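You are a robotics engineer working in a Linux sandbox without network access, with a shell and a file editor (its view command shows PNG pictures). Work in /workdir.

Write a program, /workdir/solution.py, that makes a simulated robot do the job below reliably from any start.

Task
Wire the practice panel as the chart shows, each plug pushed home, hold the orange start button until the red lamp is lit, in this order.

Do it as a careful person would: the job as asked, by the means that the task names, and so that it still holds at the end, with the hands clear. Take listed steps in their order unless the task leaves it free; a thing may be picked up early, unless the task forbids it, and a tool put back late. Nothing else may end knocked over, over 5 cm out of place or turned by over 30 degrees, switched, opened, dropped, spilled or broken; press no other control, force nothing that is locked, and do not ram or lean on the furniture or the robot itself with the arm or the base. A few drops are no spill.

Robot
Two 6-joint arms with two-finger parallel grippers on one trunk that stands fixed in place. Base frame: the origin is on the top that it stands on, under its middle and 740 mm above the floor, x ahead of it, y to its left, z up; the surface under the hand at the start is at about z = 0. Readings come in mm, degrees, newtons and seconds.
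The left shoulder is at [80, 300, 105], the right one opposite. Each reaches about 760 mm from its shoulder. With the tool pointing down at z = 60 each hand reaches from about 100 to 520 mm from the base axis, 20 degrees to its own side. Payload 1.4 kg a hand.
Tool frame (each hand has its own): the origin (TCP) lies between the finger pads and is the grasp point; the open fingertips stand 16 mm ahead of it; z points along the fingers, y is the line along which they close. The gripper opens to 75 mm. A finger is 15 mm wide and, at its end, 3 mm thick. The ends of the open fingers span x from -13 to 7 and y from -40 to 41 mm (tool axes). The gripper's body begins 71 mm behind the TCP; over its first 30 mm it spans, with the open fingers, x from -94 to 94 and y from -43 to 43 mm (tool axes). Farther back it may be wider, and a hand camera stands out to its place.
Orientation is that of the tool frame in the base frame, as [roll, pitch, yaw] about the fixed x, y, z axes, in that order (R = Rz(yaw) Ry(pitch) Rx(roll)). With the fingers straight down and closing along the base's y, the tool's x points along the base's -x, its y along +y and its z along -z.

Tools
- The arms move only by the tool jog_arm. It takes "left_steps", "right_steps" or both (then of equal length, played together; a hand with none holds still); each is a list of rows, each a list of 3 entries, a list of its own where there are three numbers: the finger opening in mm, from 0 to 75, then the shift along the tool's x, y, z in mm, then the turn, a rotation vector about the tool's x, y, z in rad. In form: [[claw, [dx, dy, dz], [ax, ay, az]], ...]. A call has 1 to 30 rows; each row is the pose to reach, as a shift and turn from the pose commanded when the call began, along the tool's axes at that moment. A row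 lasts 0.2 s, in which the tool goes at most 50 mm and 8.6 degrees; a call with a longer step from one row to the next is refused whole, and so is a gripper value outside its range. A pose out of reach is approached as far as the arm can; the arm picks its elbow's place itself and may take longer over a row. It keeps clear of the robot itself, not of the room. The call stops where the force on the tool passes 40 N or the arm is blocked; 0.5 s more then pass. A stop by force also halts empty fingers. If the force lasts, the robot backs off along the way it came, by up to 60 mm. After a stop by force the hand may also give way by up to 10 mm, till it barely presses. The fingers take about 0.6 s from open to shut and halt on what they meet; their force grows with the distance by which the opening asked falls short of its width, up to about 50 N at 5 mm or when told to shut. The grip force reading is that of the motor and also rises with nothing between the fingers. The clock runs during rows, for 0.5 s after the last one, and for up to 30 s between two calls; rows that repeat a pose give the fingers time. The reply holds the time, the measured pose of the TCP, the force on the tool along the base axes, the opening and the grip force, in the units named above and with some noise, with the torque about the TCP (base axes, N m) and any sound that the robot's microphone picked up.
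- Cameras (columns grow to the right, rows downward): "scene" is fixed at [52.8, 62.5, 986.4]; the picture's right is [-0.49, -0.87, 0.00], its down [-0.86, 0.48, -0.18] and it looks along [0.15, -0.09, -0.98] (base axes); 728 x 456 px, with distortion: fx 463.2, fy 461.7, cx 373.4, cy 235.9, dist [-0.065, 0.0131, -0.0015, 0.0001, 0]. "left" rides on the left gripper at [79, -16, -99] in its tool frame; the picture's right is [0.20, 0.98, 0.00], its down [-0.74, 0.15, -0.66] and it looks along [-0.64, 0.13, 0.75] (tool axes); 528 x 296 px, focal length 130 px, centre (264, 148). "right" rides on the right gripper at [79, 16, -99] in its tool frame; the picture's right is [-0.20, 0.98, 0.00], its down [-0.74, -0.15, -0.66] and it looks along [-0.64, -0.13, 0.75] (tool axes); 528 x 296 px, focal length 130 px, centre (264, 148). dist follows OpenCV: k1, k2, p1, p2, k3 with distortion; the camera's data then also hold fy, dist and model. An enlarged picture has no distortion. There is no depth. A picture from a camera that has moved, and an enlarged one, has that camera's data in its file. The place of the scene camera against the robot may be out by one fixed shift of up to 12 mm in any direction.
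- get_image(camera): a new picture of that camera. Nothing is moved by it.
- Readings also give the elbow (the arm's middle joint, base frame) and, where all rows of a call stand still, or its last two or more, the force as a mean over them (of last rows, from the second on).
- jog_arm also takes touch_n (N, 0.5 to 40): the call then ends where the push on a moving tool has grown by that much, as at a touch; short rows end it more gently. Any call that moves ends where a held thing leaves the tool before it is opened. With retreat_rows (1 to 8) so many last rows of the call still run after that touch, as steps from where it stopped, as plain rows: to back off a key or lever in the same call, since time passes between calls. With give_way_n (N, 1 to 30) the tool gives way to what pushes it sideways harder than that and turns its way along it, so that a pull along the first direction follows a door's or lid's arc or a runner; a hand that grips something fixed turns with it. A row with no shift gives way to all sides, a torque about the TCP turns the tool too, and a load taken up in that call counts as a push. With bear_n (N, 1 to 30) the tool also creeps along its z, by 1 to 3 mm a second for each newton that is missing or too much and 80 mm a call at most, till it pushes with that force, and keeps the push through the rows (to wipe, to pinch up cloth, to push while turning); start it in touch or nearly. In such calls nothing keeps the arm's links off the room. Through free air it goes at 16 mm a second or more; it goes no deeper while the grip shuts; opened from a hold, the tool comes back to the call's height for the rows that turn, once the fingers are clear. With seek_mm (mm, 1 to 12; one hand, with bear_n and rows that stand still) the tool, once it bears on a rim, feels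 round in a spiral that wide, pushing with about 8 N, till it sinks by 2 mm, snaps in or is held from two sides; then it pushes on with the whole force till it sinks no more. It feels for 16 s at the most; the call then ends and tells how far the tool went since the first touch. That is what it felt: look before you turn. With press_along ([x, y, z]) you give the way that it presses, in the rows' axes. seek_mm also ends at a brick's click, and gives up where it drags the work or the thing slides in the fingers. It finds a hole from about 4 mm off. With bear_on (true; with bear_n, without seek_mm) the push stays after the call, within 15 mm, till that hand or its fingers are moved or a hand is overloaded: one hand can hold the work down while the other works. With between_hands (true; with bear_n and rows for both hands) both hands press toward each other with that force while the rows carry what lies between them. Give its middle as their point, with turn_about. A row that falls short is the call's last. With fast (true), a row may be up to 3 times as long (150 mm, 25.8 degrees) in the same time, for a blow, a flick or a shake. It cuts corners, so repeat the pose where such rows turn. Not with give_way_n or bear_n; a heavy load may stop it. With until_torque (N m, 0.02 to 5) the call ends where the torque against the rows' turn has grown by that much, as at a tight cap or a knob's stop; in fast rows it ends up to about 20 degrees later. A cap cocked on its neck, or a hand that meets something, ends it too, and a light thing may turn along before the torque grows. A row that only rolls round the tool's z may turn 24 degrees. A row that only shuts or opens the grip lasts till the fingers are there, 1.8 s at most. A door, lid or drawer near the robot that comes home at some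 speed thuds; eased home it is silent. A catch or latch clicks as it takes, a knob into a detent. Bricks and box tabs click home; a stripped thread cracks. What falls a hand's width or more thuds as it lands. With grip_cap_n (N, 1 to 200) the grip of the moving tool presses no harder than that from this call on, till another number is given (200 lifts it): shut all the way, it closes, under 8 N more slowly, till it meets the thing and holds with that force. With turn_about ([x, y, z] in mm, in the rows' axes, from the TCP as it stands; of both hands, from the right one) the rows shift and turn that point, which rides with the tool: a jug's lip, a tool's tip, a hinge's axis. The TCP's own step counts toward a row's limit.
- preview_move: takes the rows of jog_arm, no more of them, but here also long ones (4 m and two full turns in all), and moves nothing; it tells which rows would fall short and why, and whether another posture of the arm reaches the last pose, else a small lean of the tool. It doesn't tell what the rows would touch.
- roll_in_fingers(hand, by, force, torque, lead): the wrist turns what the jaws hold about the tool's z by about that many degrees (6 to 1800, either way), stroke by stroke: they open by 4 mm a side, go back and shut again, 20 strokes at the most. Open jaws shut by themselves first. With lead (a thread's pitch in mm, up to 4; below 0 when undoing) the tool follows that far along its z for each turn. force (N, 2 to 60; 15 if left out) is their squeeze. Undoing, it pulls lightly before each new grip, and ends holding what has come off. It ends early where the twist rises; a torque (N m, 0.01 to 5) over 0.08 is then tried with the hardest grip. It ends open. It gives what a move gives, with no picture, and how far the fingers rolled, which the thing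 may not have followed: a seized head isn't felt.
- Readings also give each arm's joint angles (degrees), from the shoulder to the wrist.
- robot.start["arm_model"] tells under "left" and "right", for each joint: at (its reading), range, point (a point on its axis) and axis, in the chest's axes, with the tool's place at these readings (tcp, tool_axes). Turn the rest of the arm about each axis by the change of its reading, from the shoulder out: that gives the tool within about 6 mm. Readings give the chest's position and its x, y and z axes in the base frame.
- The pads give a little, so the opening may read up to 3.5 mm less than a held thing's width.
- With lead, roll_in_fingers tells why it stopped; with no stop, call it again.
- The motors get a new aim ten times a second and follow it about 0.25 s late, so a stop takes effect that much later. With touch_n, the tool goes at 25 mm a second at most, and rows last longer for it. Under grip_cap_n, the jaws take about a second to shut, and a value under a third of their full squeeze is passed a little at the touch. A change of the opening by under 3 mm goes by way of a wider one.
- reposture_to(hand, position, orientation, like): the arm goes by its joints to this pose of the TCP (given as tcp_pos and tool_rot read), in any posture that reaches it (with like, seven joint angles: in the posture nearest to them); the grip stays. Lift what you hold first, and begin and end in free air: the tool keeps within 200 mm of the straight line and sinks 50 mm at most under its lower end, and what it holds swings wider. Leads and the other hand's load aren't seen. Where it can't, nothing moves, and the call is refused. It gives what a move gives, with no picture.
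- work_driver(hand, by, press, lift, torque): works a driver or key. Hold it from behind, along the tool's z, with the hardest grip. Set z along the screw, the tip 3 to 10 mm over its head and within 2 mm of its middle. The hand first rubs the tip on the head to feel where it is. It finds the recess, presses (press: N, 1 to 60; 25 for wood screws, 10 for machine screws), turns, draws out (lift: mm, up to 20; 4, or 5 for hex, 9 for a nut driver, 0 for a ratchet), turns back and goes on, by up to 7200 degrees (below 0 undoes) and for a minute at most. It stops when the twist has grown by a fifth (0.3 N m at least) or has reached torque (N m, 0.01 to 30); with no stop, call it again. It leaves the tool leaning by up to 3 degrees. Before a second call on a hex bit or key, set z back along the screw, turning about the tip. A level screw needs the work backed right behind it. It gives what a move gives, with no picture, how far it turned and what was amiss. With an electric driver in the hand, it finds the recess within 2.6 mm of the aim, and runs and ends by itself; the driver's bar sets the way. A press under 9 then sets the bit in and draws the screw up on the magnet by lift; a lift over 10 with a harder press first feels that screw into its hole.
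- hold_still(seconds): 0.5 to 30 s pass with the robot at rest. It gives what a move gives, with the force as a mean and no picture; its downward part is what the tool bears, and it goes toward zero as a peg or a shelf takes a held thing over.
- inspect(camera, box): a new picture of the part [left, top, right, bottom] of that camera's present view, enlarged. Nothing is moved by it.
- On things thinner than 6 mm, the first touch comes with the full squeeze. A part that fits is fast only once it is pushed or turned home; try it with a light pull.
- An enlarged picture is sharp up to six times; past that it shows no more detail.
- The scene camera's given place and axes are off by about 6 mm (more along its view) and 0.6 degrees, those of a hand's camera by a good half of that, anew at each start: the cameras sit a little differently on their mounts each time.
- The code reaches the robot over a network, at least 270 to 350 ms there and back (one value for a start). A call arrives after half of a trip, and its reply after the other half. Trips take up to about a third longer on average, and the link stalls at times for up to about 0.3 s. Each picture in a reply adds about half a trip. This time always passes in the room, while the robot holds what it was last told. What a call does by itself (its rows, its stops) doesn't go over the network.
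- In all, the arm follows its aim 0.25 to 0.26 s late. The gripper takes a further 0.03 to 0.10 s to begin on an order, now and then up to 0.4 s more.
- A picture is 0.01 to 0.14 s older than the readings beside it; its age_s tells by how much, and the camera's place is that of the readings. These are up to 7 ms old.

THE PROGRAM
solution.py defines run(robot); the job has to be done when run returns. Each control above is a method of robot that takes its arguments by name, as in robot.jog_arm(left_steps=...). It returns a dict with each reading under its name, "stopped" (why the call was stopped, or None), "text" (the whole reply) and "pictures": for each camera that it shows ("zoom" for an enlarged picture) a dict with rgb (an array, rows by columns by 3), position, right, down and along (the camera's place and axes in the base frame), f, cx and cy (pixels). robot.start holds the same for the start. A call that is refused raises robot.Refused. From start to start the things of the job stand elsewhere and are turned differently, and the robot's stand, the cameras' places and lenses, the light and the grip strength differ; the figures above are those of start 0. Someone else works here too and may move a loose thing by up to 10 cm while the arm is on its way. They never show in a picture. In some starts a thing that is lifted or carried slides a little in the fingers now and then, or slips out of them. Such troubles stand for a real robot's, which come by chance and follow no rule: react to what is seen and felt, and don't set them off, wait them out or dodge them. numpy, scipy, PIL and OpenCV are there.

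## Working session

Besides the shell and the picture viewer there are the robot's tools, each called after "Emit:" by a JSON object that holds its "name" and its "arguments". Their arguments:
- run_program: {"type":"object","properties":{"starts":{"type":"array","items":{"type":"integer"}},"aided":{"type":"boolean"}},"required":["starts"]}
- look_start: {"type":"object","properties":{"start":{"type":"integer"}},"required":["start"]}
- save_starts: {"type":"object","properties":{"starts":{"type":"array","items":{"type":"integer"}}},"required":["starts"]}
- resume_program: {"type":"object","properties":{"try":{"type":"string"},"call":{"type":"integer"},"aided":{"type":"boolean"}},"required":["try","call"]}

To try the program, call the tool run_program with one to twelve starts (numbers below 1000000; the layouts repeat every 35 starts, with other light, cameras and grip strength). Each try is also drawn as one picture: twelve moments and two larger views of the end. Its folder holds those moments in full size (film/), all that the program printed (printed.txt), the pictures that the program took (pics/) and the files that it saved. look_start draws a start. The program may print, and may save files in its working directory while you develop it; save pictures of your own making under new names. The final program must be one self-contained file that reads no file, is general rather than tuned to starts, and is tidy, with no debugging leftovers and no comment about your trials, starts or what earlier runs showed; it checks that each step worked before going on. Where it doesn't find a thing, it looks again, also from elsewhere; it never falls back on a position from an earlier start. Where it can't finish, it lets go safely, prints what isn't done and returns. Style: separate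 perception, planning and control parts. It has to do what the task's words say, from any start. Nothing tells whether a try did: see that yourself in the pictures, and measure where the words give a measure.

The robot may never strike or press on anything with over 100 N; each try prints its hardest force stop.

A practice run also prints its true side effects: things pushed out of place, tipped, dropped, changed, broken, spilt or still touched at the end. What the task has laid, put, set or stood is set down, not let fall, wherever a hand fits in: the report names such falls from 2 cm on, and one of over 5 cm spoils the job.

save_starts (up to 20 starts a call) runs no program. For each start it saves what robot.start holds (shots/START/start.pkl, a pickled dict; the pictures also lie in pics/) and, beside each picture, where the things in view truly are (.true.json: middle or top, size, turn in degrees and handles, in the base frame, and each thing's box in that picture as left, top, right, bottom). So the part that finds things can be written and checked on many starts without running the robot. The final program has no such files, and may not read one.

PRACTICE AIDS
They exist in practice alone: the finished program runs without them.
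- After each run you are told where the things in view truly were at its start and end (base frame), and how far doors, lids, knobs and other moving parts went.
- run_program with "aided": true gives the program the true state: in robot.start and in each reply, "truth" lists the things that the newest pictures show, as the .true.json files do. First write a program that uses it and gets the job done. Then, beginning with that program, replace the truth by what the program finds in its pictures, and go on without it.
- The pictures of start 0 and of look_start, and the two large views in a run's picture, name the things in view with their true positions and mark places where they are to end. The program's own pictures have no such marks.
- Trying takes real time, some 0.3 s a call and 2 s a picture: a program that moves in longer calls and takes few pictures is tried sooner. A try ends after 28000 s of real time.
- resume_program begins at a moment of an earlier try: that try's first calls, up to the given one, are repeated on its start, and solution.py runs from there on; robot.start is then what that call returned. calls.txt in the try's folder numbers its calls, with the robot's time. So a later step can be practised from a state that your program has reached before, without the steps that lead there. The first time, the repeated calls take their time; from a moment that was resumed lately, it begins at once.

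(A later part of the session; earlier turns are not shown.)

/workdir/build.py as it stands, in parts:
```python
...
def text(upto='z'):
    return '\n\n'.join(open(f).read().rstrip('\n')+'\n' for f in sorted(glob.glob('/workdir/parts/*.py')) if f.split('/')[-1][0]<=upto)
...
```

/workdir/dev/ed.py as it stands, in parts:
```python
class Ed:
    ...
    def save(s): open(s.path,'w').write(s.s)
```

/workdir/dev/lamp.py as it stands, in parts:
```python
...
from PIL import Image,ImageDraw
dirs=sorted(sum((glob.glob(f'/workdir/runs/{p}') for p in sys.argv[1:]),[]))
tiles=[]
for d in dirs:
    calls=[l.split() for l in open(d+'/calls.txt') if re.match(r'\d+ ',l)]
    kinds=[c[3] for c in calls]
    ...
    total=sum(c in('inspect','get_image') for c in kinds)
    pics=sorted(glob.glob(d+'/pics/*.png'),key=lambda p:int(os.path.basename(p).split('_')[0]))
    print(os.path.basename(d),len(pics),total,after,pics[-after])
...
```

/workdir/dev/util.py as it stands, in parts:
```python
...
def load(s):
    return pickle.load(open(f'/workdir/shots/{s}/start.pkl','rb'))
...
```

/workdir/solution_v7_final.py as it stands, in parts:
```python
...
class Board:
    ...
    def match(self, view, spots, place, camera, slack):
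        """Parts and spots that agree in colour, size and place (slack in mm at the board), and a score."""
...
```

```bash
cd /workdir && cat parts/g_control.py; cat parts/b_models.py
```

```text
# ======================================================================================================
# Control
# ======================================================================================================

MET, SHORT = 'met something', 'fell short'


class Setback(Exception):
    """A step did not work."""


class Blockage(Setback):
    """A step is not worth trying again before other things have been moved."""


class Rig:
    """Passes calls on to the robot, and keeps its latest readings and the sounds it has heard."""

    def __init__(self, robot):
        self.robot, self.start, self.readings, self.sounds = robot, robot.start, dict(robot.start), []

    def call(self, control, **arguments):
        try:
            reply = getattr(self.robot, control)(**arguments)
        except self.robot.Refused as refusal:
            raise Setback(f'{control} was refused: {refusal}')
        self.readings.update(reply)
        self.sounds += [line for line in reply['text'].splitlines() if line.startswith('heard')]
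        return reply

    def heard(self, sound, since):
        return any(sound in line for line in self.sounds[since:])

    def picture(self, camera, whole=None, points=None):
        """A new picture, enlarged to the given points as far as the whole view has them."""
        if points is None:
            return self.call('get_image', camera=camera)['pictures'][camera]
        pixels = np.clip(whole.project(points), 0, whole.size)
        size = whole.size * np.clip((np.ptp(pixels, axis=0) / whole.size).max(), 1 / 6, 0.98)
        corner = np.clip((pixels.min(0) + pixels.max(0) - size) / 2, 0, whole.size - size)
        box = [int(round(value)) for value in (*corner, *(corner + size))]
        return self.call('inspect', camera=camera, box=box)['pictures']['zoom']


def interpolate(places, known, rows):
    return np.stack([np.interp(places, known, column) for column in rows.T], 1)


def eased(effort):
    """Rising shares of a move, a row each, that start and end gently and do at most one unit of effort."""
    for count in range(2, 999):
        speeds = np.minimum(1, np.minimum(np.arange(1, count + 1) / 2.5, np.arange(count, 0, -1) ** 1.5 / 6))
        if speeds.sum() >= effort:
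            return np.cumsum(speeds) / speeds.sum()


class Arm:
    """One arm. It moves in joint space, with the motors' aim ahead of the joints by their friction (in degrees)."""

    FRICTION = np.array([0.2, 0.5, 0.42, 0.42, 0.35, 0.3])
    ROW_MM, ROW_DEGREES, ROWS = 36.0, 7.0, 30

    def __init__(self, rig, name, robot_pose):
        self.rig, self.name = rig, name
        self.first_picture = rig.start['pictures'][name]
        self.kinematics = Kinematics(rig.start['arm_model'][name], np.array(rig.start['chest position']))
        self.model = ArmModel(self.kinematics, robot_pose, inv(self.read_tool(rig.start)) @ camera_pose(self.first_picture))
        self.lead, self.opening = np.zeros(6), float(np.clip(self.gap, 0, 75))

    def read_tool(self, readings):
        angles, position = (readings[f'{self.name}_{key}'] for key in ('tool_rot', 'tcp_pos'))
        return pose(Rotation.from_euler('xyz', angles, degrees=True).as_matrix(), position)

    @property
    def q(self):
        return self.kinematics.solve(self.read_tool(self.rig.readings))[0]

    @property
    def unloaded(self):
        """The joint angles that the arm would go to if it pressed on nothing."""
        return self.q + self.lead - self.lead.clip(-self.FRICTION, self.FRICTION)

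    @property
    def tool(self):
        return self.model.tool(self.q)

    @property
    def camera(self):
        return self.tool @ self.model.seat

    @property
    def gap(self):
        return self.rig.readings[f'{self.name}_finger_gap']

    def look(self, points=None):
        picture = self.rig.picture(self.name, View(self.first_picture, self.camera, (0, 0)), points)
        return View(picture, self.camera, self.model.doubt)

    def look_at_hand(self, points):
        """A view of points of the tool's frame, posed in that frame."""
        return View(self.rig.picture(self.name, View(self.first_picture, self.model.seat, (0, 0)), points), self.model.seat, (0, 0))

    def steps(self, changes):
        return {f'{self.name}_steps': [[self.opening, change[:3, 3].tolist(), np.radians(rotvec(change[:3, :3])).tolist()]
                                       for change in changes]}

    def can_follow(self, waypoints):
        """Whether the robot itself expects to get through some joint angles."""
        corners = np.r_[[self.q], waypoints]
        done = np.r_[0, np.cumsum(length(np.diff(corners, axis=0)) + 10)]
        tools = self.kinematics.forward(interpolate(np.linspace(0, done[-1], self.ROWS), done, corners))
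        return 'fall short' not in self.rig.call('preview_move', **self.steps(inv(tools[0]) @ tools[1:]))['text']

    def set_fingers(self, opening, **options):
        self.opening = float(opening)
        self.rig.call('jog_arm', **self.steps([IDENTITY] * 3), **options)

    def move(self, waypoints, pace=1.0, pressing=False):
        """Go through joint angles. Gives what hindered the arm, if anything did."""
        corners = np.r_[[self.unloaded], np.clip(waypoints, *(self.kinematics.limits + [0.6, -0.6]).T)]
        path = np.concatenate([np.linspace(a, b, 2 + int(np.abs(b - a).max()))[1:] for a, b in zip(corners, corners[1:])])
        leads, turned_at = [self.lead.clip(-self.FRICTION, self.FRICTION)], corners[0]
        for q in path:
            going = np.abs(q - turned_at) > 0.04
            leads.append(np.where(going, np.sign(q - turned_at), leads[-1] / self.FRICTION).clip(-1, 1) * self.FRICTION)
            turned_at = np.where(going, q, turned_at)
        aims = np.r_[corners[:1], path] + leads
        tools = self.kinematics.forward(aims)
        changes = change_between(tools[:-1], tools[1:])
        efforts = np.maximum(length(changes[:, :3]) / self.ROW_DEGREES, length(changes[:, 3:]) / self.ROW_MM) / pace
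        done = np.r_[0, np.cumsum(efforts + 1e-9)]
        hindrance, aim = self.play(interpolate(np.r_[0, eased(done[-1]), 1] * done[-1], done, aims))
        self.lead = aim - self.q
        if not pressing:
            slid = (np.abs(self.q - corners[0]) > 0.12) & (np.abs(leads[-1]) >= self.FRICTION) & (hindrance is None)
            self.lead = np.where(slid, leads[-1], self.lead.clip(-self.FRICTION, self.FRICTION))
        return hindrance

    def play(self, aims):
        """Give the motors one aim after another. Gives what hindered that, and the aim that they are left with."""
        rows = self.kinematics.forward(aims)
        for first in range(1, len(rows), self.ROWS):
            reply = self.rig.call('jog_arm', **self.steps(inv(rows[first - 1]) @ rows[first:first + self.ROWS]))
            short = re.search(r'as far as the arm can: row (\d+)', reply['text'])
            if reply['stopped']:
                return MET, self.q
            if short:
                return SHORT, aims[first + int(short[1]) - 2:][:2].mean(0)
        return None, aims[-1]

    def glide(self, goal, pace=0.4, pressing=False):
        """Move the tool along a straight line. Gives what hindered it."""
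        start = self.model.tool(self.unloaded)
        change = change_between(start, goal)
        shares = np.linspace(0, 1, 2 + int(length(change) / 8))[1:]
        q, margin = self.model.solve(np.array([nudged(start, share * change) for share in shares]))
        if margin[-1] < -2.5:
            raise Setback(f'the {self.name} arm cannot reach its goal')
        return self.move(q, pace, pressing)

    def settle(self, goal, point, tolerance):
        """Glide until a point of the tool is where the goal pose has it."""
        for _ in range(3):
            hindrance = self.glide(goal)
            miss = length(apply(self.tool, point) - apply(goal, point))
            if hindrance == MET or miss < tolerance:
                break
        if hindrance == MET or hindrance and miss > tolerance + 2:
            raise Setback(f'the {self.name} hand {hindrance}')

    def bear(self, goal, point, force, pace=0.12):
        """Go to a pose close by, with the aim so far beyond it that a point of the tool presses down with a force."""
        return self.move([self.model.aim_to_press(self.model.solve(goal)[0], point, force)], pace, pressing=True)
# ======================================================================================================
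# Models of the things and the robot
# ======================================================================================================

PANEL_HALF, PANEL_TOP = np.array([85.0, 150.0]), 52.0
SOCKET_TOP, SOCKET_RADIUS, BUTTON_TRAVEL = 54.5, 7.5, 4.0
SOCKETS = {'+24 V': (12, 122), '0 V': (-48, 122), 'FUSE 1': (12, 76), 'FUSE 2': (-48, 76),
           'JOG 13': (-8, 27), 'JOG 14': (-52, 27), 'START 13': (-8, -25), 'START 14': (-52, -25),
           'RUN X1': (-8, -75), 'RUN X2': (-52, -75), 'READY X1': (-8, -122), 'READY X2': (-52, -122)}
# name: x, y, radius, foot, top, colour
FITTINGS = {'FUSE': (48, 76, 8, 52, 62, 'dark'), 'JOG': (48, 27, 13.5, 58, 66, 'orange'),
            'START': (48, -25, 13.5, 58, 66, 'orange'), 'RUN': (48, -75, 14.2, 52, 62, 'red'),
            'READY': (48, -122, 14.2, 52, 62, 'green'), 'SUPPLY': (48, 122, 17, 52, 52, 'cyan')}
ROUND_PARTS = {name: (x, y, SOCKET_RADIUS, PANEL_TOP, SOCKET_TOP, {'+24 V': 'red', '0 V': 'blue'}.get(name, 'dark'))
               for name, (x, y) in SOCKETS.items()} | FITTINGS
LEAD_COLOURS, CORD_LENGTH = ('red', 'yellow', 'green', 'blue'), 295.0

# The chart leans on a stand and shows the panel enlarged. Its origin is the middle of its lower edge.
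CHART_SCALE, CHART_MIDDLE, CHART_SIZE = 1.26, 156.0, np.array([195.0, 420.0, 268.0])
CHART_SLOPE = np.array([np.cos(np.radians(61.5)), 0, np.sin(np.radians(61.5))])
CHART_NORMAL = np.cross([0, 1, 0], -CHART_SLOPE)

# Boxes (low corner, high corner): the panel, its sockets, its fittings, room around JOG, and the neighbouring work place.
FIXED_BOXES = [([-85, -150, 0], [85, 150, PANEL_TOP]), ([-60, -130, 0], [20, 130, SOCKET_TOP]),
               ([34, -137, 0], [62, 85, 66]), ([29, 8, 0], [67, 46, 71]), ([215, 450, 0], [500, 950, 330])]
BUTTON_ZONE = ([27, -46, 0], [69, 48, 73])
WORK_ZONE = ([-345, -560], [290, 560])
CHART_ZONE, BACK_WALL = ([150, -340, 0], [450, 340, 280]), 405.0

# A plug's origin is where the pin leaves the body; z runs along the pin and y stands on a flat of the body.
PIN_LENGTH, BODY_LENGTH, PLUG_RADIUS, BOOT_END = 18.0, 34.0, 6.0, 42.0
PIN_TIP, PLUG_MIDDLE = np.array([0, 0, PIN_LENGTH]), np.array([0, 0, -15.0])
PLUG_ENDS = np.array([-BOOT_END * UP, PIN_TIP])

# Where a plug picked off the table lies between the pads (tool frame), and how far behind its origin.
PINCH, HOLD_BACK, FINGER_TIP = np.array([-1.0, 0, 10.5]), 23.0, 16.0
FINGER_MARK, SHUT_TIPS = np.array([4.2, 1.5, 15.3]), np.array([2.0, 0, FINGER_TIP])
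HELD_GAPS = (9.5, 14.0)


def top_of(name):
    x, y, _, _, top, _ = ROUND_PARTS[name]
    return np.array([x, y, top], float)


def on_chart(x, y):
    return (CHART_MIDDLE + CHART_SCALE * x) * CHART_SLOPE + [0, CHART_SCALE * y, 0]


def seated_plug(socket):
    return frame(-UP, [0, 1, 0], top_of(socket))


def held_plug(angle, hold_back=HOLD_BACK, sunk=0.0):
    """A plug in the tool's frame, turned by an angle from the fingers toward the camera and sunk away from it."""
    R = turn([0, 1, 0], np.float64(angle))
    return pose(R, PINCH + np.asarray(hold_back)[..., None] * R[..., 2] - np.asarray(sunk)[..., None] * R[..., 0])


def grip_angle(held):
    return np.degrees(np.arctan2(held[0, 2], held[2, 2]))


def grip_place(held):
    """The hold_back and sunk of a held plug."""
    sunk, _, along = apply(inv(held), PINCH)
    return -along, sunk


def lathe(profile, sides):
    """Corners of a many-sided solid of revolution from (z, radius across the flats) pairs."""
    ring = heading((np.arange(sides) + 0.5) * 360 / sides) / np.cos(np.pi / sides)
    return np.concatenate([radius * ring + z * UP for z, radius in profile])


PLUG_PARTS = {'body': lathe([(0, 6), (-31, 6), (-BODY_LENGTH, 4.7)], 8),
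              'boot': lathe([(-BODY_LENGTH, 3.7), (-BOOT_END, 2.5)], 12),
              'pin': lathe([(0, 2), (15.5, 2), (PIN_LENGTH, 0.8)], 12)}


class Kinematics:
    """Closed-form kinematics of one arm in the robot's frame, from the robot's description of its joints.

    The joints are swing, shoulder, elbow, wrist pitch, wrist yaw and roll."""

    USED = [0, 1, 3, 4, 5, 6]

    def __init__(self, description, chest):
        self.at, self.limits, points, axes = (np.array(description[key], float)[self.USED]
                                              for key in ('at', 'range', 'point', 'axis'))
        self.points, self.axes = points + chest, unit(axes)
        self.home = pose(nearest_rotation(description['tool_axes']), np.array(description['tcp']) + chest)
        self.foot = self.points[0] * [1, 1, 0]
        wrist = self.points[5] + self.axes[5] * ((self.points[4] - self.points[5]) @ self.axes[5])
        self.wrist_in_tool = apply(inv(self.home), wrist)
        chain = (np.array([*self.points[1:4], wrist]) - self.foot) @ np.array([heading(bearing(wrist - self.foot)), UP]).T
        self.shoulder = chain[0]
        self.nose = wrist + 72 * unit(np.cross(wrist - self.points[3], np.cross(UP, wrist - self.foot)))
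        self.upper, self.fore, self.neck = length(np.diff(chain, axis=0))
        self.signs = np.sign([self.axes[0, 2], 1, 1, 1, self.axes[4] @ -self.home[:3, 0], self.axes[5] @ self.home[:3, 2]])
        self.zero = np.zeros(6)
        self.zero = self.at - self.solve(self.home)[0]

    def links(self, q):
        """How the joint angles (..., 6) move each link from where the description has it."""
        T, moves = IDENTITY, []
        for point, axis, change in zip(self.points, self.axes, np.moveaxis(q - self.at, -1, 0)):
            T = T @ placed(turn(axis, change), point, point)
            moves.append(T)
        return moves

    def forward(self, q):
        return self.links(q)[-1] @ self.home

    def skeleton(self, q):
        """The shoulder, the elbow, the forearm's end, the wrist, and the wrist's motor that stands out ahead of it."""
        moves = self.links(q)
        return np.stack([apply(moves[0], self.points[1]), apply(moves[1], self.points[2]), apply(moves[2], self.points[3]),
                         apply(moves[5] @ self.home, self.wrist_in_tool), apply(moves[3], self.nose)], -2)

    def solve(self, T):
        """Joint angles for tool poses (..., 4, 4), and how far they keep from the arm's limits."""
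        wrist = apply(T, self.wrist_in_tool) - self.foot
        ahead = heading(bearing(wrist))
        x, y, z = (T[..., :3, k] for k in range(3))
        x_left, y_left, z_left = ((axis * np.cross(UP, ahead)).sum(-1) for axis in (x, y, z))
        pitch = np.arctan2((z * ahead).sum(-1), z[..., 2]) % (2 * np.pi)
        out = length(wrist[..., :2]) - self.neck * np.sin(pitch) - self.shoulder[0]
        up = wrist[..., 2] - self.neck * np.cos(pitch) - self.shoulder[1]
        span = np.hypot(out, up)

        def corner(a, b, c):
            return np.arccos(np.clip((a * a + b * b - c * c) / (2 * a * b), -1, 1))
        shoulder = np.arctan2(out, up) - corner(self.upper, span, self.fore)
        elbow = np.pi - corner(self.upper, self.fore, span)
        angles = [np.radians(bearing(wrist)), shoulder, elbow, pitch - shoulder - elbow,
                  np.arcsin(np.clip(z_left, -1, 1)), np.arctan2(x_left, y_left)]
        q = np.degrees(np.stack(angles, -1)) * self.signs + self.zero
        return q, np.minimum(self.margin(q), self.upper + self.fore - 3 - span)

    def margin(self, q):
        return np.minimum(q - self.limits[:, 0], self.limits[:, 1] - q).min(-1)


class ArmModel:
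    """Where a hand and its camera truly are for given joint readings.

    It learns the joints' offsets and the foot's pose from sightings of the panel. What is left over at the
    latest sighting is kept as a fix for the moves close by. The joints' stiffness is in N mm to the degree."""

    STIFFNESS = np.radians([80, 80, 80, 10, 10, 10]) * 1000
    SPREAD = np.r_[3, 3, 3, 3, 3, 3, 1, 1, 1, 15, 15, 3]
    SCATTER = np.r_[0.4, 0.4, 0.4, 1.5, 1.5, 1.5]

    def __init__(self, kinematics, robot_pose, seat):
        self.kinematics, self.seat = kinematics, seat
        self.drawn_foot = robot_pose @ pose(np.eye(3), kinematics.foot)
        self.errors, self.fix, self.sightings = np.zeros(12), IDENTITY, []

    @property
    def base(self):
        return self.fix @ nudged(self.drawn_foot, self.errors[6:]) @ pose(np.eye(3), -self.kinematics.foot)

    @property
    def foot(self):
        return apply(self.base, self.kinematics.foot)

    @property
    def doubt(self):
        """By how many degrees and millimetres the camera's pose may be out."""
        return [(4.0, 20.0), (1.9, 10.0), (1.4, 7.0), (1.0, 5.0)][min(len(self.sightings), 3)]

    def tool(self, q):
        return self.base @ self.kinematics.forward(q + self.errors[:6])

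    def skeleton(self, q):
        return apply(self.base, self.kinematics.skeleton(q + self.errors[:6]))

    def solve(self, T):
        true, margin = self.kinematics.solve(inv(self.base) @ T)
        q = true - self.errors[:6]
        return q, np.minimum(margin + 2, self.kinematics.margin(q))

    def aim_to_press(self, q, point, force):
        """The aim of the motors with which a point of the tool presses down with a force at these joint angles."""
        sinks = apply(self.tool(q[..., None, :]), point)[..., 2] - apply(self.tool(q[..., None, :] + np.eye(6)), point)[..., 2]
        return q + force * np.degrees(sinks) / self.STIFFNESS

    def learn(self, q, camera):
        self.sightings = [(p, c) for p, c in self.sightings if np.abs(p - q).max() > 8] + [(q, camera)]
        joints, cameras = map(np.array, zip(*self.sightings))
        self.fix, tools = IDENTITY, cameras @ inv(self.seat)

        def misfit(errors):
            self.errors = errors
            return np.r_[(change_between(self.tool(joints), tools) / self.SCATTER).ravel(), errors / self.SPREAD]
        self.errors = least_squares(misfit, self.errors, loss='soft_l1', f_scale=2, x_scale=self.SPREAD, max_nfev=12).x
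        self.fix = tools[-1] @ inv(self.tool(q))
```

```bash
cd /workdir && cat > dev/cl.py <<'EOF'
"""compact call list of an unaided run: python dev/cl.py RUN a b (times)"""
import sys,re,glob,os,json
d='/workdir/runs/'+sys.argv[1]
a,b=float(sys.argv[2]),float(sys.argv[3])
calls=[l.split(None,3) for l in open(d+'/calls.txt') if re.match(r'\d+ ',l)]
pics=sorted(glob.glob(d+'/pics/*.png'),key=lambda p:int(os.path.basename(p).split('_')[0]))
pics=[p for p in pics if not os.path.basename(p).startswith('000')]
k=0;out=[]
for c in calls:
    kind=c[3].strip(); t=float(c[1]); p=None
    if kind.split()[0] in('inspect','get_image'):
        p=pics[k] if k<len(pics) else None; k+=1
    if a<=t<=b:
        s=f'{c[0]}@{t:.0f}:{kind[:40].replace("jog_arm","j").replace("preview_move","pv").replace("inspect","I")}'
        if p:
            j=json.load(open(p[:-4]+'.json')); s+='['+os.path.basename(p)[:-4].replace('_zoom','')+' '+','.join(f'{v:.0f}' for v in j.get('position',j.get('pos',[0,0,0])))+']'
        out.append(s)
print(' '.join(out))
EOF
head -3 runs/037_start713/calls.txt; cat runs/037_start713/pics/$(ls runs/037_start713/pics | grep json | sed -n 20p); echo; python dev/cl.py 037_start713 1000 1600
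```

```text
1 0.2 s get_image
2 5.0 s jog_arm
3 8.8 s jog_arm
{"position": [229.5, -81.2, 203.3], "right": [0.138, 0.9891, -0.0507], "down": [0.9319, -0.1125, 0.3447], "along": [0.3353, -0.0949, -0.9373], "f": 217.4, "cx": 253.1, "cy": 228.5, "age_s": 0.042}
458@1001:j 459@1003:j 460@1003:I[513 207,-82,113] 461@1004:pv 462@1006:j 463@1007:j 464@1009:j 465@1012:j 466@1014:j 467@1015:j 468@1018:j 469@1018:I[523 205,-79,129] 470@1030:j 471@1031:j 472@1034:j 473@1036:j 474@1039:j 475@1044:j 476@1044:I[530 47,206,1017] 477@1044:I[531 47,206,1017] 478@1051:j 479@1051:I[533 8,223,222] 480@1057:j 481@1057:I[535 183,192,218] 482@1065:j 483@1066:j 484@1066:I[539 -33,117,235] 485@1084:j 486@1092:j 487@1096:j 488@1096:I[543 92,152,206] 489@1097:pv 490@1099:j 491@1101:j 492@1102:j 493@1109:j 494@1113:j 495@1113:I[550 47,206,1017] 496@1114:I[551 47,206,1017] 497@1120:j 498@1120:I[553 8,224,226] 499@1126:j 500@1126:I[556 183,190,216] 501@1133:j 502@1134:j 503@1135:I[559 -34,120,235] 504@1151:j 505@1158:j 506@1162:j 507@1162:I[563 91,151,206] 508@1163:pv 509@1164:pv 510@1167:j 511@1167:I[567 127,126,152] 512@1168:pv 513@1170:j 514@1172:j 515@1173:j 516@1175:j 517@1176:j 518@1179:j 519@1186:j 520@1190:j 521@1190:I[578 47,206,1017] 522@1190:I[579 47,206,1017] 523@1196:j 524@1197:I[581 8,221,223] 525@1202:j 526@1203:I[583 182,193,217] 527@1210:j 528@1212:j 529@1212:I[586 -33,117,235] 530@1228:j 531@1235:j 532@1235:I[589 222,-138,227] 533@1240:j 534@1240:I[591 51,-153,120] 535@1244:j 536@1245:I[593 109,60,268] 537@1251:j 538@1258:j 539@1258:I[597 138,-76,196] 540@1261:j 541@1262:j 542@1263:j 543@1264:I[601 137,-75,171] 544@1266:j 545@1268:j 546@1270:j 547@1271:j 548@1273:j 549@1275:j 550@1275:I[608 139,-74,166] 551@1280:j 552@1284:I[610 30,-280,260] 553@1295:j 554@1305:I[612 47,206,1017] 555@1306:I[613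 47,206,1017] 556@1314:I[614 47,206,1017] 557@1315:I[615 47,206,1017] 558@1325:I[616 47,206,1017] 559@1325:I[618 47,206,1017] 560@1337:I[619 47,206,1017] 561@1337:I[620 47,206,1017] 562@1348:I[621 47,206,1017] 563@1349:I[622 47,206,1017] 564@1364:I[623 47,206,1017] 565@1365:I[624 47,206,1017] 566@1380:I[625 47,206,1017] 567@1380:I[626 47,206,1017] 568@1396:I[627 47,206,1017] 569@1396:I[629 47,206,1017] 570@1410:I[630 47,206,1017] 571@1411:I[631 47,206,1017] 572@1425:I[632 47,206,1017] 573@1425:I[633 47,206,1017] 574@1441:I[634 47,206,1017] 575@1441:I[635 47,206,1017] 576@1456:I[636 47,206,1017] 577@1456:I[637 47,206,1017] 578@1471:I[638 47,206,1017] 579@1472:I[640 47,206,1017] 580@1486:I[641 47,206,1017] 581@1486:I[642 47,206,1017] 582@1501:I[643 47,206,1017] 583@1501:I[644 47,206,1017] 584@1515:I[645 47,206,1017] 585@1516:I[646 47,206,1017] 586@1529:I[647 47,206,1017] 587@1530:I[648 47,206,1017] 588@1545:I[649 47,206,1017] 589@1545:I[650 47,206,1017] 590@1558:I[651 47,206,1017] 591@1559:I[653 47,206,1017] 592@1572:I[654 47,206,1017] 593@1573:I[655 47,206,1017] 594@1586:I[656 47,206,1017] 595@1587:I[657 47,206,1017]
```

```bash
cd /workdir && python dev/cl.py 037_start714 560 1100
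```

```text
253@561:j 254@562:j 255@566:j 256@567:I[300 156,244,207] 257@568:pv 258@571:j 259@571:I[303 143,244,168] 260@572:pv 261@574:j 262@576:j 263@579:j 264@580:j 265@583:j 266@583:I[310 146,243,179] 267@590:j 268@590:I[312 253,129,172] 269@593:j 270@594:j 271@598:j 272@600:j 273@602:j 274@604:j 275@606:j 276@608:j 277@608:I[322 246,92,180] 278@616:j 279@622:j 280@622:I[325 129,-113,176] 281@623:I[326 73,194,190] 282@624:I[327 129,-113,176] 283@627:j 284@628:j 285@629:I[331 93,179,203] 286@630:I[332 129,-113,176] 287@632:j 288@633:j 289@635:j 290@635:I[336 93,180,201] 291@636:I[337 129,-113,176] 292@638:j 293@639:j 294@641:j 295@641:I[341 93,180,202] 296@642:I[342 128,-113,175] 297@646:j 298@646:I[344 93,179,188] 299@646:I[345 128,-113,175] 300@650:j 301@652:j 302@652:I[348 96,178,182] 303@654:j 304@657:j 305@657:I[351 95,177,241] 306@658:I[352 128,-113,175] 307@665:j 308@670:j 309@670:I[356 -10,137,991] 310@670:I[357 -10,137,991] 311@675:j 312@676:I[359 103,224,216] 313@681:j 314@682:I[361 181,381,215] 315@688:j 316@688:I[363 160,166,220] 317@696:j 318@696:I[365 171,330,225] 319@704:j 320@710:j 321@710:I[369 62,174,199] 322@712:j 323@714:j 324@716:j 325@716:I[373 59,172,171] 326@718:j 327@720:j 328@722:j 329@723:j 330@725:j 331@728:j 332@732:j 333@738:j 334@739:I[382 146,-23,229] 335@746:j 336@746:I[385 -10,137,991] 337@746:I[386 -10,137,991] 338@751:j 339@751:I[388 103,222,216] 340@757:j 341@757:I[390 181,382,216] 342@764:j 343@764:I[392 161,165,219] 344@772:j 345@772:I[394 171,330,223] 346@780:j 347@785:j 348@786:I[398 64,175,198] 349@788:j 350@790:j 351@792:j 352@792:I[402 60,172,172] 353@794:j 354@796:j 355@798:j 356@799:j 357@801:j 358@804:j 359@808:j 360@814:j 361@815:I[411 147,-22,228] 362@821:j 363@822:I[413 -10,137,991] 364@822:I[414 -10,137,991] 365@828:j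 366@828:I[417 102,221,217] 367@834:j 368@834:I[419 181,386,214] 369@841:j 370@841:I[421 162,167,220] 371@849:j 372@850:I[423 174,331,222] 373@857:j 374@863:j 375@863:I[426 64,176,198] 376@866:j 377@866:I[428 58,172,172] 378@868:j 379@870:j 380@872:j 381@874:j 382@878:j 383@885:j 384@885:I[436 145,-21,229] 385@892:j 386@892:I[438 -10,137,991] 387@893:I[439 -10,137,991] 388@898:j 389@898:I[441 104,221,217] 390@904:j 391@904:I[443 181,387,213] 392@910:j 393@911:I[445 160,166,219] 394@918:j 395@919:I[448 172,331,223] 396@926:j 397@928:I[450 -10,137,991] 398@928:I[451 -10,137,991] 399@935:j 400@935:I[453 180,441,211] 401@936:pv 402@939:j 403@939:I[456 172,438,165] 404@940:pv 405@942:j 406@944:j 407@946:j 408@948:j 409@950:j 410@951:I[463 174,440,179] 411@957:j 412@957:I[465 252,130,175] 413@960:j 414@962:j 415@966:j 416@968:j 417@970:j 418@971:j 419@973:j 420@975:j 421@976:I[475 241,102,185] 422@982:j 423@989:j 424@989:I[478 188,-67,176] 425@990:I[479 120,198,193] 426@990:I[480 188,-67,176] 427@993:j 428@994:j 429@995:I[483 119,193,157] 430@996:I[484 189,-66,176] 431@999:j 432@1000:I[486 119,192,147] 433@1000:I[487 189,-66,176] 434@1005:j 435@1007:j 436@1008:I[490 119,193,135] 437@1010:j 438@1012:j 439@1012:I[493 120,192,195] 440@1013:I[494 189,-66,177] 441@1020:j 442@1024:j 443@1024:I[498 -10,137,991] 444@1025:I[499 -10,137,991] 445@1032:j 446@1033:I[501 185,376,210] 447@1034:pv 448@1037:j 449@1037:I[504 186,383,166] 450@1038:pv 451@1040:j 452@1042:j 453@1044:j 454@1047:j 455@1049:j 456@1049:I[511 185,384,179] 457@1057:j 458@1060:j 459@1060:I[514 282,130,170] 460@1062:j 461@1064:j 462@1065:j 463@1070:j 464@1072:j 465@1073:j 466@1075:j 467@1077:j 468@1079:j 469@1080:I[525 271,104,183] 470@1085:j 471@1091:j 472@1091:I[528 184,-148,205] 473@1092:I[529 132,88,193] 474@1093:I[530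 184,-148,205] 475@1096:j 476@1097:j 477@1098:I[533 126,80,166] 478@1098:I[534 184,-148,205]
```

```bash
cd /workdir && cat > dev/ps.py <<'EOF'
"""sheet of pictures of an unaided run: python dev/ps.py RUN cols n1 n2 ..."""
import sys,glob
from PIL import Image,ImageDraw
d='/workdir/runs/'+sys.argv[1]; W=int(sys.argv[2]); ns=sys.argv[3:]
w=1500//W; h=int(w*0.6)
S=Image.new('RGB',(w*W,h*((len(ns)+W-1)//W)))
for i,n in enumerate(ns):
    im=Image.open(glob.glob(f'{d}/pics/{int(n):03d}_*.png')[0]).convert('RGB'); s=min(w/im.width,h/im.height); im=im.resize((int(im.width*s),int(im.height*s)),Image.LANCZOS)
    ImageDraw.Draw(im).rectangle((0,0,28,12),fill='black'); ImageDraw.Draw(im).text((2,0),n)
    S.paste(im,(w*(i%W),h*(i//W)))
S.save('/workdir/dev/v.png')
EOF
python dev/ps.py 037_start713 3 579 589 591 593 597 601 608 610 613 && cp dev/v.png dev/v1.png && python dev/ps.py 037_start714 3 356 359 363 365 369 373 382 398 402
```

```text
(no output)
```

View /workdir/dev/v1.png

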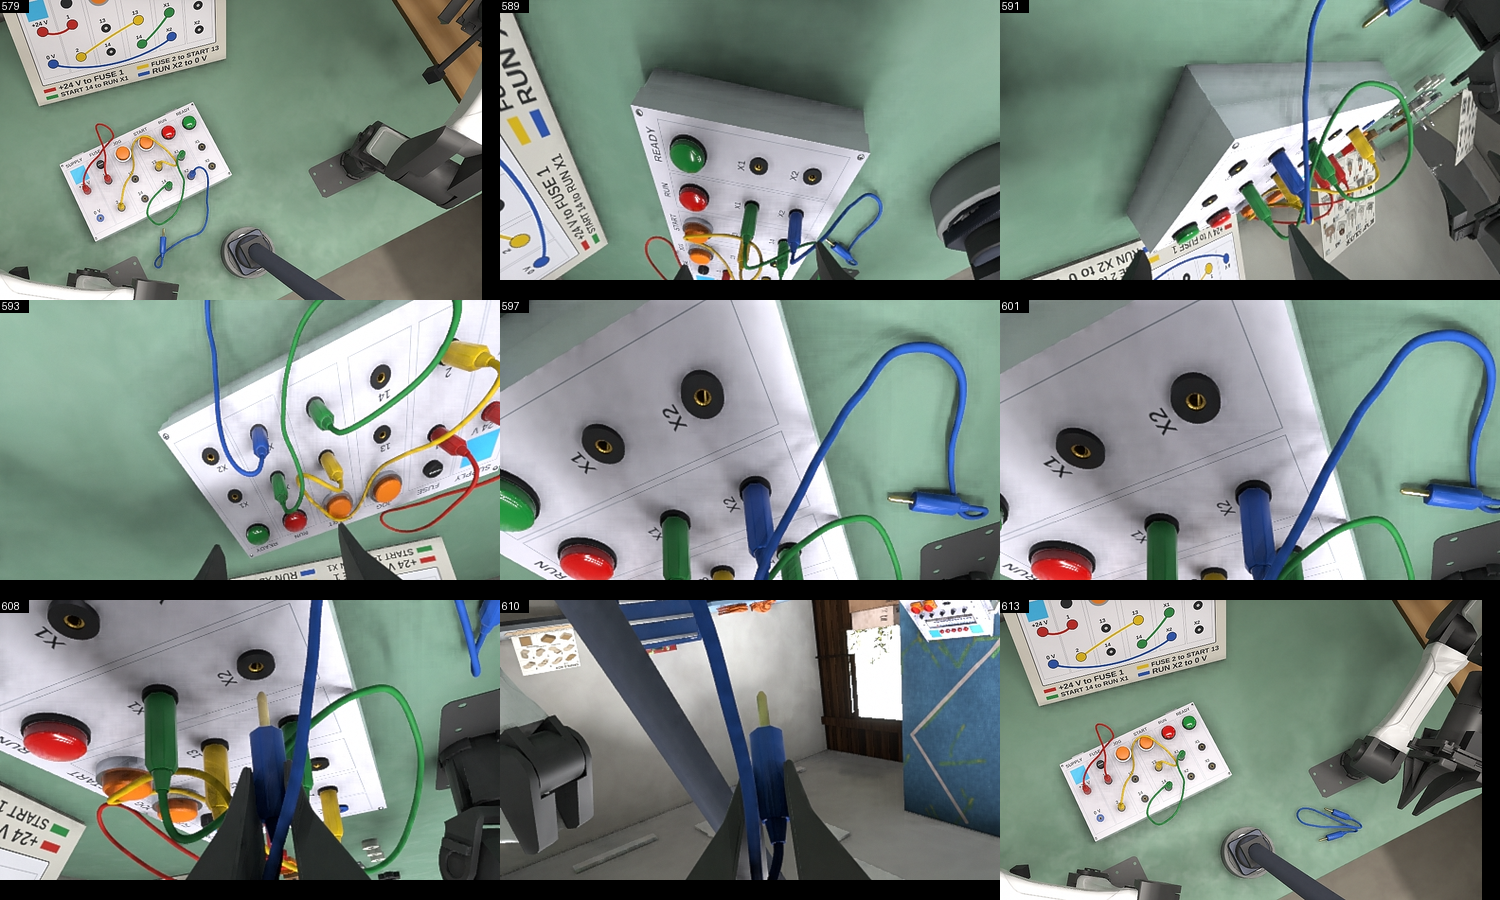

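View /workdir/dev/v.png

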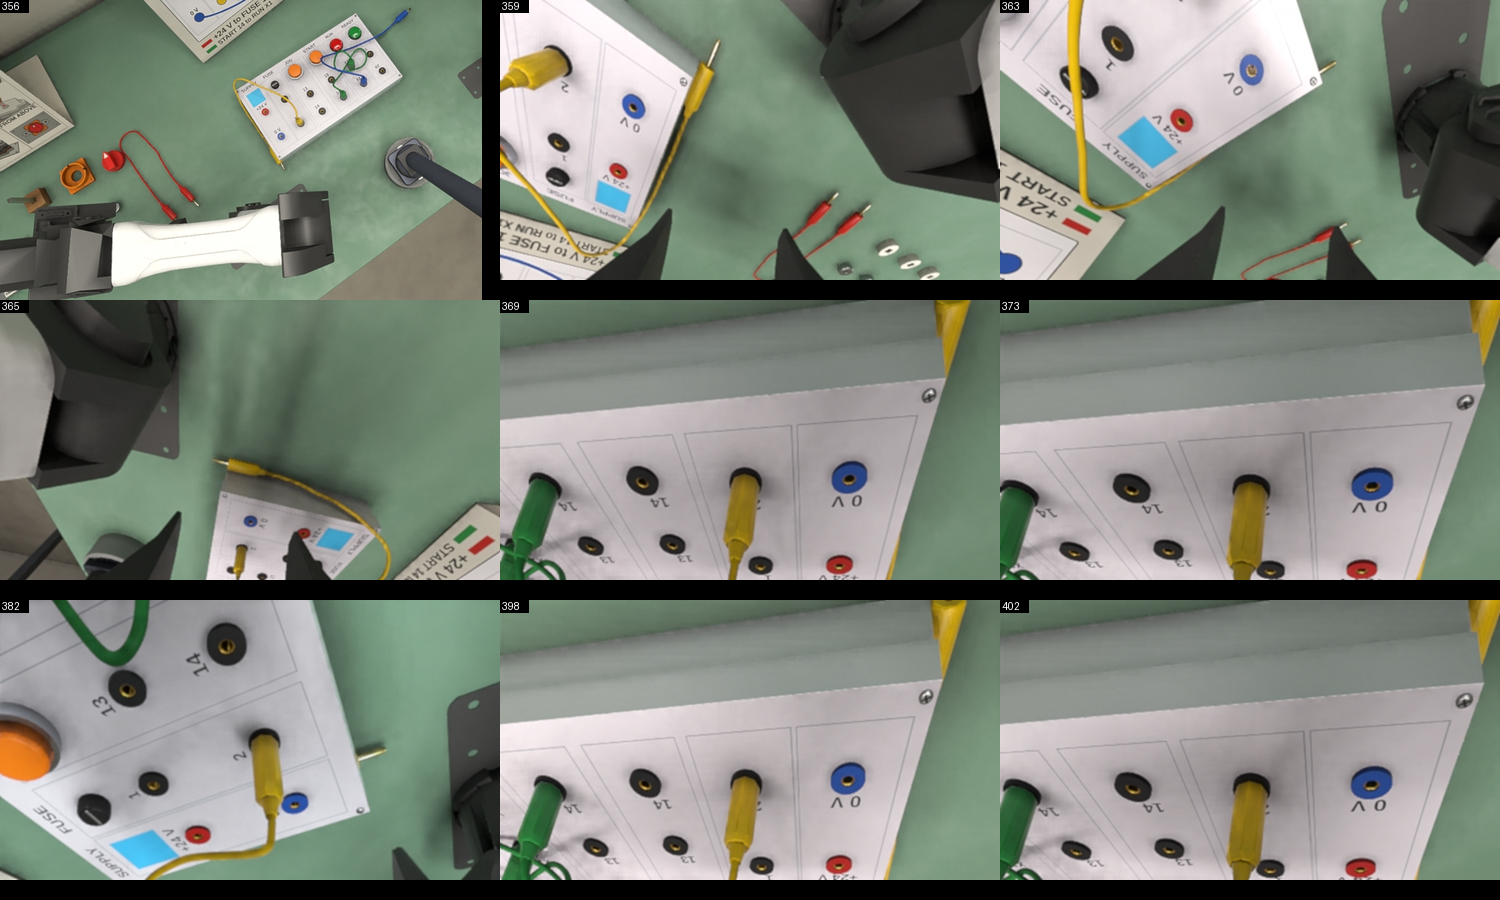

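```bash
cd /workdir && cat dev/u2.py && sed -n 1,60p parts/c_pictures.py && grep -n "^def \|^class " parts/c_pictures.py parts/d_panel.py parts/e_plugs.py && sed -n '/^def locate_on_panel/,/^def /p' parts/d_panel.py && cat dev/x4.py
```

```text
import sys,time,json,pickle,glob,os
from lib import *
from util import load,truth,loadpic
np.set_printoptions(precision=1,suppress=True,linewidth=200)
def true_panel(s):
    t=truth(s%35)
    b=np.array([x for x in t if x['name']=='orange start button'][0]['centre']); l=[x for x in t if x['name']=='red run lamp'][0]
    R=turn(UP,np.float64(l['yaw']+90)); return pose(R,b*[1,1,0]-R@[48,-25,0])
def true_plugs(s,c,things=None):
    W=inv(true_panel(s)); out=[]
    for t in (things or truth(s)):
        if t['name']==c+' plug':
            d=heading(t['yaw']-90.); out.append(W@frame(d,UP,np.array(t['centre'])+8*d))
    return out
def draw(view,plug,im,k=1,col=(255,0,255)):
    pts,nr,names=plug_outline(view,plug)
    for p in view.project(apply(plug,pts)): cv2.circle(im,tuple(np.round((p+0.5)*k-0.5).astype(int).tolist()),0 if k==1 else 1,col,-1)
def loadall(path):
    out=[]
    with open(path,'rb') as f:
        while True:
            try: out.append(pickle.load(f))
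            except EOFError: return out
def rundir(p): return (glob.glob('/workdir/runs/'+p) or sorted(glob.glob('/workdir/runs/%s*'%p)))[-1]
def views(p): return loadall(rundir(p)+'/views.pkl')
def mkview(d):
    v=View(dict(rgb=cv2.imdecode(d['rgb'],1),f=d['f'],cx=d['centre'][0]+.5,cy=d['centre'][1]+.5),d['pose'].copy(),(1,1)); v.doubt=d['doubt'].copy(); return v
def sheet(ims,cols,labels=None,flip=True,W=None,name='v.png'):
    W=W or min(528,1500//cols); H=W*296//528; out=[]
    for i,im in enumerate(ims):
        if flip and im.shape[1]<600: im=im[::-1,::-1]
        s=min(W/im.shape[1],H/im.shape[0]); im=cv2.resize(im,None,fx=s,fy=s,interpolation=cv2.INTER_AREA if s<1 else cv2.INTER_CUBIC)
        o=np.zeros((H,W,3),np.uint8); o[:min(H,im.shape[0]),:min(W,im.shape[1])]=im[:H,:W]
        if labels: cv2.putText(o,str(labels[i]),(3,14),0,0.45,(255,0,255),1)
        out.append(o)
    while len(out)%cols: out.append(out[0]*0)
    cv2.imwrite('/workdir/dev/'+name,np.vstack([np.hstack(out[i:i+cols]) for i in range(0,len(out),cols)])[:,:,::-1])
class Dummy:
    class Refused(Exception): pass
def set_q(arm,q):
    T=arm.kinematics.forward(np.asarray(q,float)); r=arm.rig.readings
    r[arm.name+'_tcp_pos']=T[:3,3]; r[arm.name+'_tool_rot']=Rotation.from_matrix(T[:3,:3]).as_euler('xyz',degrees=True)
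def fill_job(job,d,start):
    job.rig.start=start
    job.__dict__.update({k:v for k,v in d.items() if k not in('workers','room','scene','W')})
    job.room=Room(**{k:v for k,v in d['room'].items()}); job.scene=View(start['pictures']['scene'],d['scene'],SCENE_DOUBT)
    left,right=(Arm(job.rig,n,IDENTITY) for n in SIDES)
    job.workers=[Worker(job.room,left,right),Worker(job.room,right,left)]
    for w,p,(wd,md,lead,op) in zip(job.workers,job.workers[::-1],d['workers']):
        w.partner=p; w.__dict__.update(wd); w.arm.model.__dict__.update({k:v for k,v in md.items() if k!='kinematics'}); w.arm.lead,w.arm.opening=lead,op
def restore(run,n):
    """job as at the last snapshot before call n, arms at their last viewed q"""
    s=int(rundir(run).split('start')[1])%35
    robot=Dummy(); robot.start=pickle.load(open(f'/workdir/shots/{s}/start.pkl','rb'))
    n0,d=[x for x in loadall(rundir(run)+'/states.pkl') if x[0]<=n][-1]
    job=Job(robot); fill_job(job,d,robot.start)
    for w in job.workers: set_q(w.arm,w.arm.model.solve(w.planner.rests()[0].tool)[0])
    for v in views(run):
        if n0<v['n']<=n and 'arm' in v:
            w=job.workers[v['arm']=='right']; set_q(w.arm,v['q']); w.held=v['held']; w.colour=v['colour']
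    return job
# ======================================================================================================
# Perception: pictures, spots, edges and the fingers
# ======================================================================================================

CIRCLE = heading(np.arange(16) * 22.5)[:, :2]


def camera_pose(picture):
    return pose(nearest_rotation([picture[key] for key in ('right', 'down', 'along')]), picture['position'])


class View:
    """A picture as a pinhole camera. Its pose (axes: right, down, along) is in doubt by (degrees, mm).

    located tells whether the pose has been corrected by the panel in the picture."""

    def __init__(self, picture, camera, doubt):
        self.rgb = np.ascontiguousarray(picture['rgb'], np.uint8)
        self.f = float(picture['f'])
        self.centre = np.array([picture['cx'], picture['cy']], float) - 0.5
        self.size = np.array(self.rgb.shape[1::-1])
        self.pose, self.doubt, self.located = camera, np.repeat(doubt, 3), False
        if 'dist' in picture:
            bent, straight = (np.array([[self.f, 0, self.centre[0]], [0, fy, self.centre[1]], [0, 0, 1]])
                              for fy in (picture['fy'], self.f))
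            self.rgb = cv2.undistort(self.rgb, bent, np.array(picture['dist']), None, straight)

    @property
    def eye(self):
        return self.pose[:3, 3]

    def project(self, points, camera=None):
        camera = self.pose if camera is None else camera
        p = (np.asarray(points, float) - camera[:3, 3]) @ camera[:3, :3]
        return self.f * p[..., :2] / np.maximum(p[..., 2:], 1e-3) + self.centre

    def rays(self, pixels):
        xy = (np.asarray(pixels, float) - self.centre) / self.f
        return unit(np.concatenate([xy, np.ones_like(xy[..., :1])], -1)) @ self.pose[:3, :3].T

    def on_level(self, pixels, z):
        rays = self.rays(pixels)
        return self.eye + rays * ((z - self.eye[2]) / np.minimum(rays[..., 2], -1e-3))[..., None]

    def scale_at(self, point):
        """Pixels to the millimetre."""
        return self.f / max((point - self.eye) @ self.pose[:3, 2], 20)

    def shows(self, pixels, border=1):
        return ((pixels >= border) & (pixels <= self.size - 1 - border)).all(-1)

    def sample(self, pixels, image=None):
        image = self.rgb if image is None else image
        flat = np.clip(np.asarray(pixels, np.float32).reshape(-1, 2), -9, 9999)
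        grid = np.resize(flat, (len(flat) // 1024 + 1, 1024, 2))
        values = cv2.remap(image, grid, None, cv2.INTER_LINEAR, borderMode=cv2.BORDER_REPLICATE)
        return values.reshape(-1, *image.shape[2:])[:len(flat)].reshape(np.shape(pixels)[:-1] + image.shape[2:])

    def mask(self, points):
        """The pixels that the convex hull of the points covers."""
parts/c_pictures.py:8:def camera_pose(picture):
parts/c_pictures.py:12:class View:
parts/c_pictures.py:69:def colour_name(rgb, white):
parts/c_pictures.py:80:class Spots:
parts/c_pictures.py:86:def find_spots(view):
parts/c_pictures.py:118:def profiles(view, image, pixels, normals, steps):
parts/c_pictures.py:124:def steepest(rise, offsets):
parts/c_pictures.py:132:def find_edges(view, image, pixels, normals, reach):
parts/c_pictures.py:140:def centre_edges(view, pixels, normals):
parts/c_pictures.py:149:def find_fingertip(view, tip):
parts/c_pictures.py:166:def find_camera_seat(view, gap):
parts/d_panel.py:6:class Board:
parts/d_panel.py:73:def round_outline(name, eye):
parts/d_panel.py:81:def square_outline(middle, half, count):
parts/d_panel.py:87:def panel_outline(eye):
parts/d_panel.py:98:def refine_on_panel(view, camera):
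parts/d_panel.py:127:def stood(view, camera, place, middle):
parts/d_panel.py:133:def find_panel(view):
parts/d_panel.py:139:def locate_on_panel(view):
parts/d_panel.py:150:def read_chart(view):
parts/d_panel.py:168:def lamp_is_lit(view):
parts/e_plugs.py:6:def tint(view, colour):
parts/e_plugs.py:21:def stencil(along, across):
parts/e_plugs.py:34:class Witness:
parts/e_plugs.py:69:def plug_outline(view, plug):
parts/e_plugs.py:89:class Trace:
parts/e_plugs.py:119:class Sighting:
parts/e_plugs.py:143:def fit_plug(witnesses, plug, doubts):
parts/e_plugs.py:164:def likely_plugs(witnesses, middles, axes):
parts/e_plugs.py:174:def distinct(view, sightings, apart):
parts/e_plugs.py:184:def unlikely_pixels(view, room):
parts/e_plugs.py:193:def find_lying_plugs(view, colour, ignored, expected=None):
parts/e_plugs.py:217:def past_panel(eyes, targets):
parts/e_plugs.py:223:def bears_out(view, colour, plug):
parts/e_plugs.py:230:def fits_in_space(views, colour, room, around, reach):
parts/e_plugs.py:246:def find_plug_in_space(views, colour, room, around, reach, earlier=()):
parts/e_plugs.py:256:def clear_of_fingers(eye, held, points):
parts/e_plugs.py:266:def find_held_plug(views, colour, before):
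parts/e_plugs.py:300:def is_reversed(view, colour, sighting):
parts/e_plugs.py:307:def find_standing_plug(view, colour, socket):
def locate_on_panel(view):
    """Correct the view's pose by the panel in it. Tells whether enough of the panel was seen."""
    camera, score = PANEL.locate_camera(view, find_spots(view))
    known = bool(view.doubt[0] < 2)
    starts = [camera] * (score >= (2 if known else 5)) + [view.pose] * (known and score < 5)
    camera, agreeing = max((refine_on_panel(view, start) for start in starts), key=lambda r: r[1], default=(None, 0))
    if agreeing >= 50 and (np.abs(change_between(view.pose, camera)) < 4 * view.doubt).all():
        view.pose, view.located = camera, True
    return view.located


def read_chart(view):
exec(open('/workdir/dev/hooks.py').read())
import os
CASES={9:('026_start9',289,'START 13'),10:('026_start10',311,'START 13'),5:('026_start5',324,'START 13'),4:('026_start4',648,'FUSE 1')}
def loadall(path):
    out=[]
    with open(path,'rb') as f:
        while True:
            try: out.append(pickle.load(f))
            except EOFError: return out
def resume(robot,name,n):
    s=int(name.split('start')[1])%35; start=pickle.load(open(f'/workdir/shots/{s}/start.pkl','rb'))
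    n0,d=[x for x in loadall(f'/workdir/runs/{name}/states.pkl') if x[0]<=n][-1]
    job=Job(robot); job.rig.start=start; G['W']=d['W']; G['n']=n
    job.__dict__.update({k:v for k,v in d.items() if k not in('workers','room','scene','W')})
    job.room=Room(**d['room']); job.scene=View(start['pictures']['scene'],d['scene'],SCENE_DOUBT)
    job.rig.readings=dict(start,**robot.start); job.rig.call('hold_still',seconds=0.5)
    left,right=(Arm(job.rig,k,IDENTITY) for k in SIDES)
    job.workers=[Worker(job.room,left,right),Worker(job.room,right,left)]
    for w,p,(wd,md,lead,op) in zip(job.workers,job.workers[::-1],d['workers']):
        w.partner=p; w.__dict__.update(wd); w.arm.model.__dict__.update({k:v for k,v in md.items() if k!='kinematics'}); w.arm.opening=op
    for v in loadall(f'/workdir/runs/{name}/views.pkl'):
        if n0<v['n']<=n and 'arm' in v:
            w=job.workers[v['arm']=='right']; w.held=v['held']; w.colour=v['colour']; w.resting=False; w.watching=v['kind'].endswith('_side')
            if v['kind'].startswith('sight_socket'): w.arm.model.learn(v['q'],v['tool']@v['seat'])
    for w in job.workers:
        if w.held is not None: w.arm.opening=0.; w.anchor=job.anchor(w.colour)
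    return job
def run(robot):
    name,n,socket=CASES[int(os.getcwd().split('start')[-1].split('_')[0])]
    job=resume(robot,name,n); w=[w for w in job.workers if w.held is not None][0]
    w.draw_out(socket)
    for k in range(3):
        r=w.plug_in(socket); log('RESULT',r)
        if r: break
    if r: log('LEFT',w.leave_seated(socket),true_plugs(w.colour))
```

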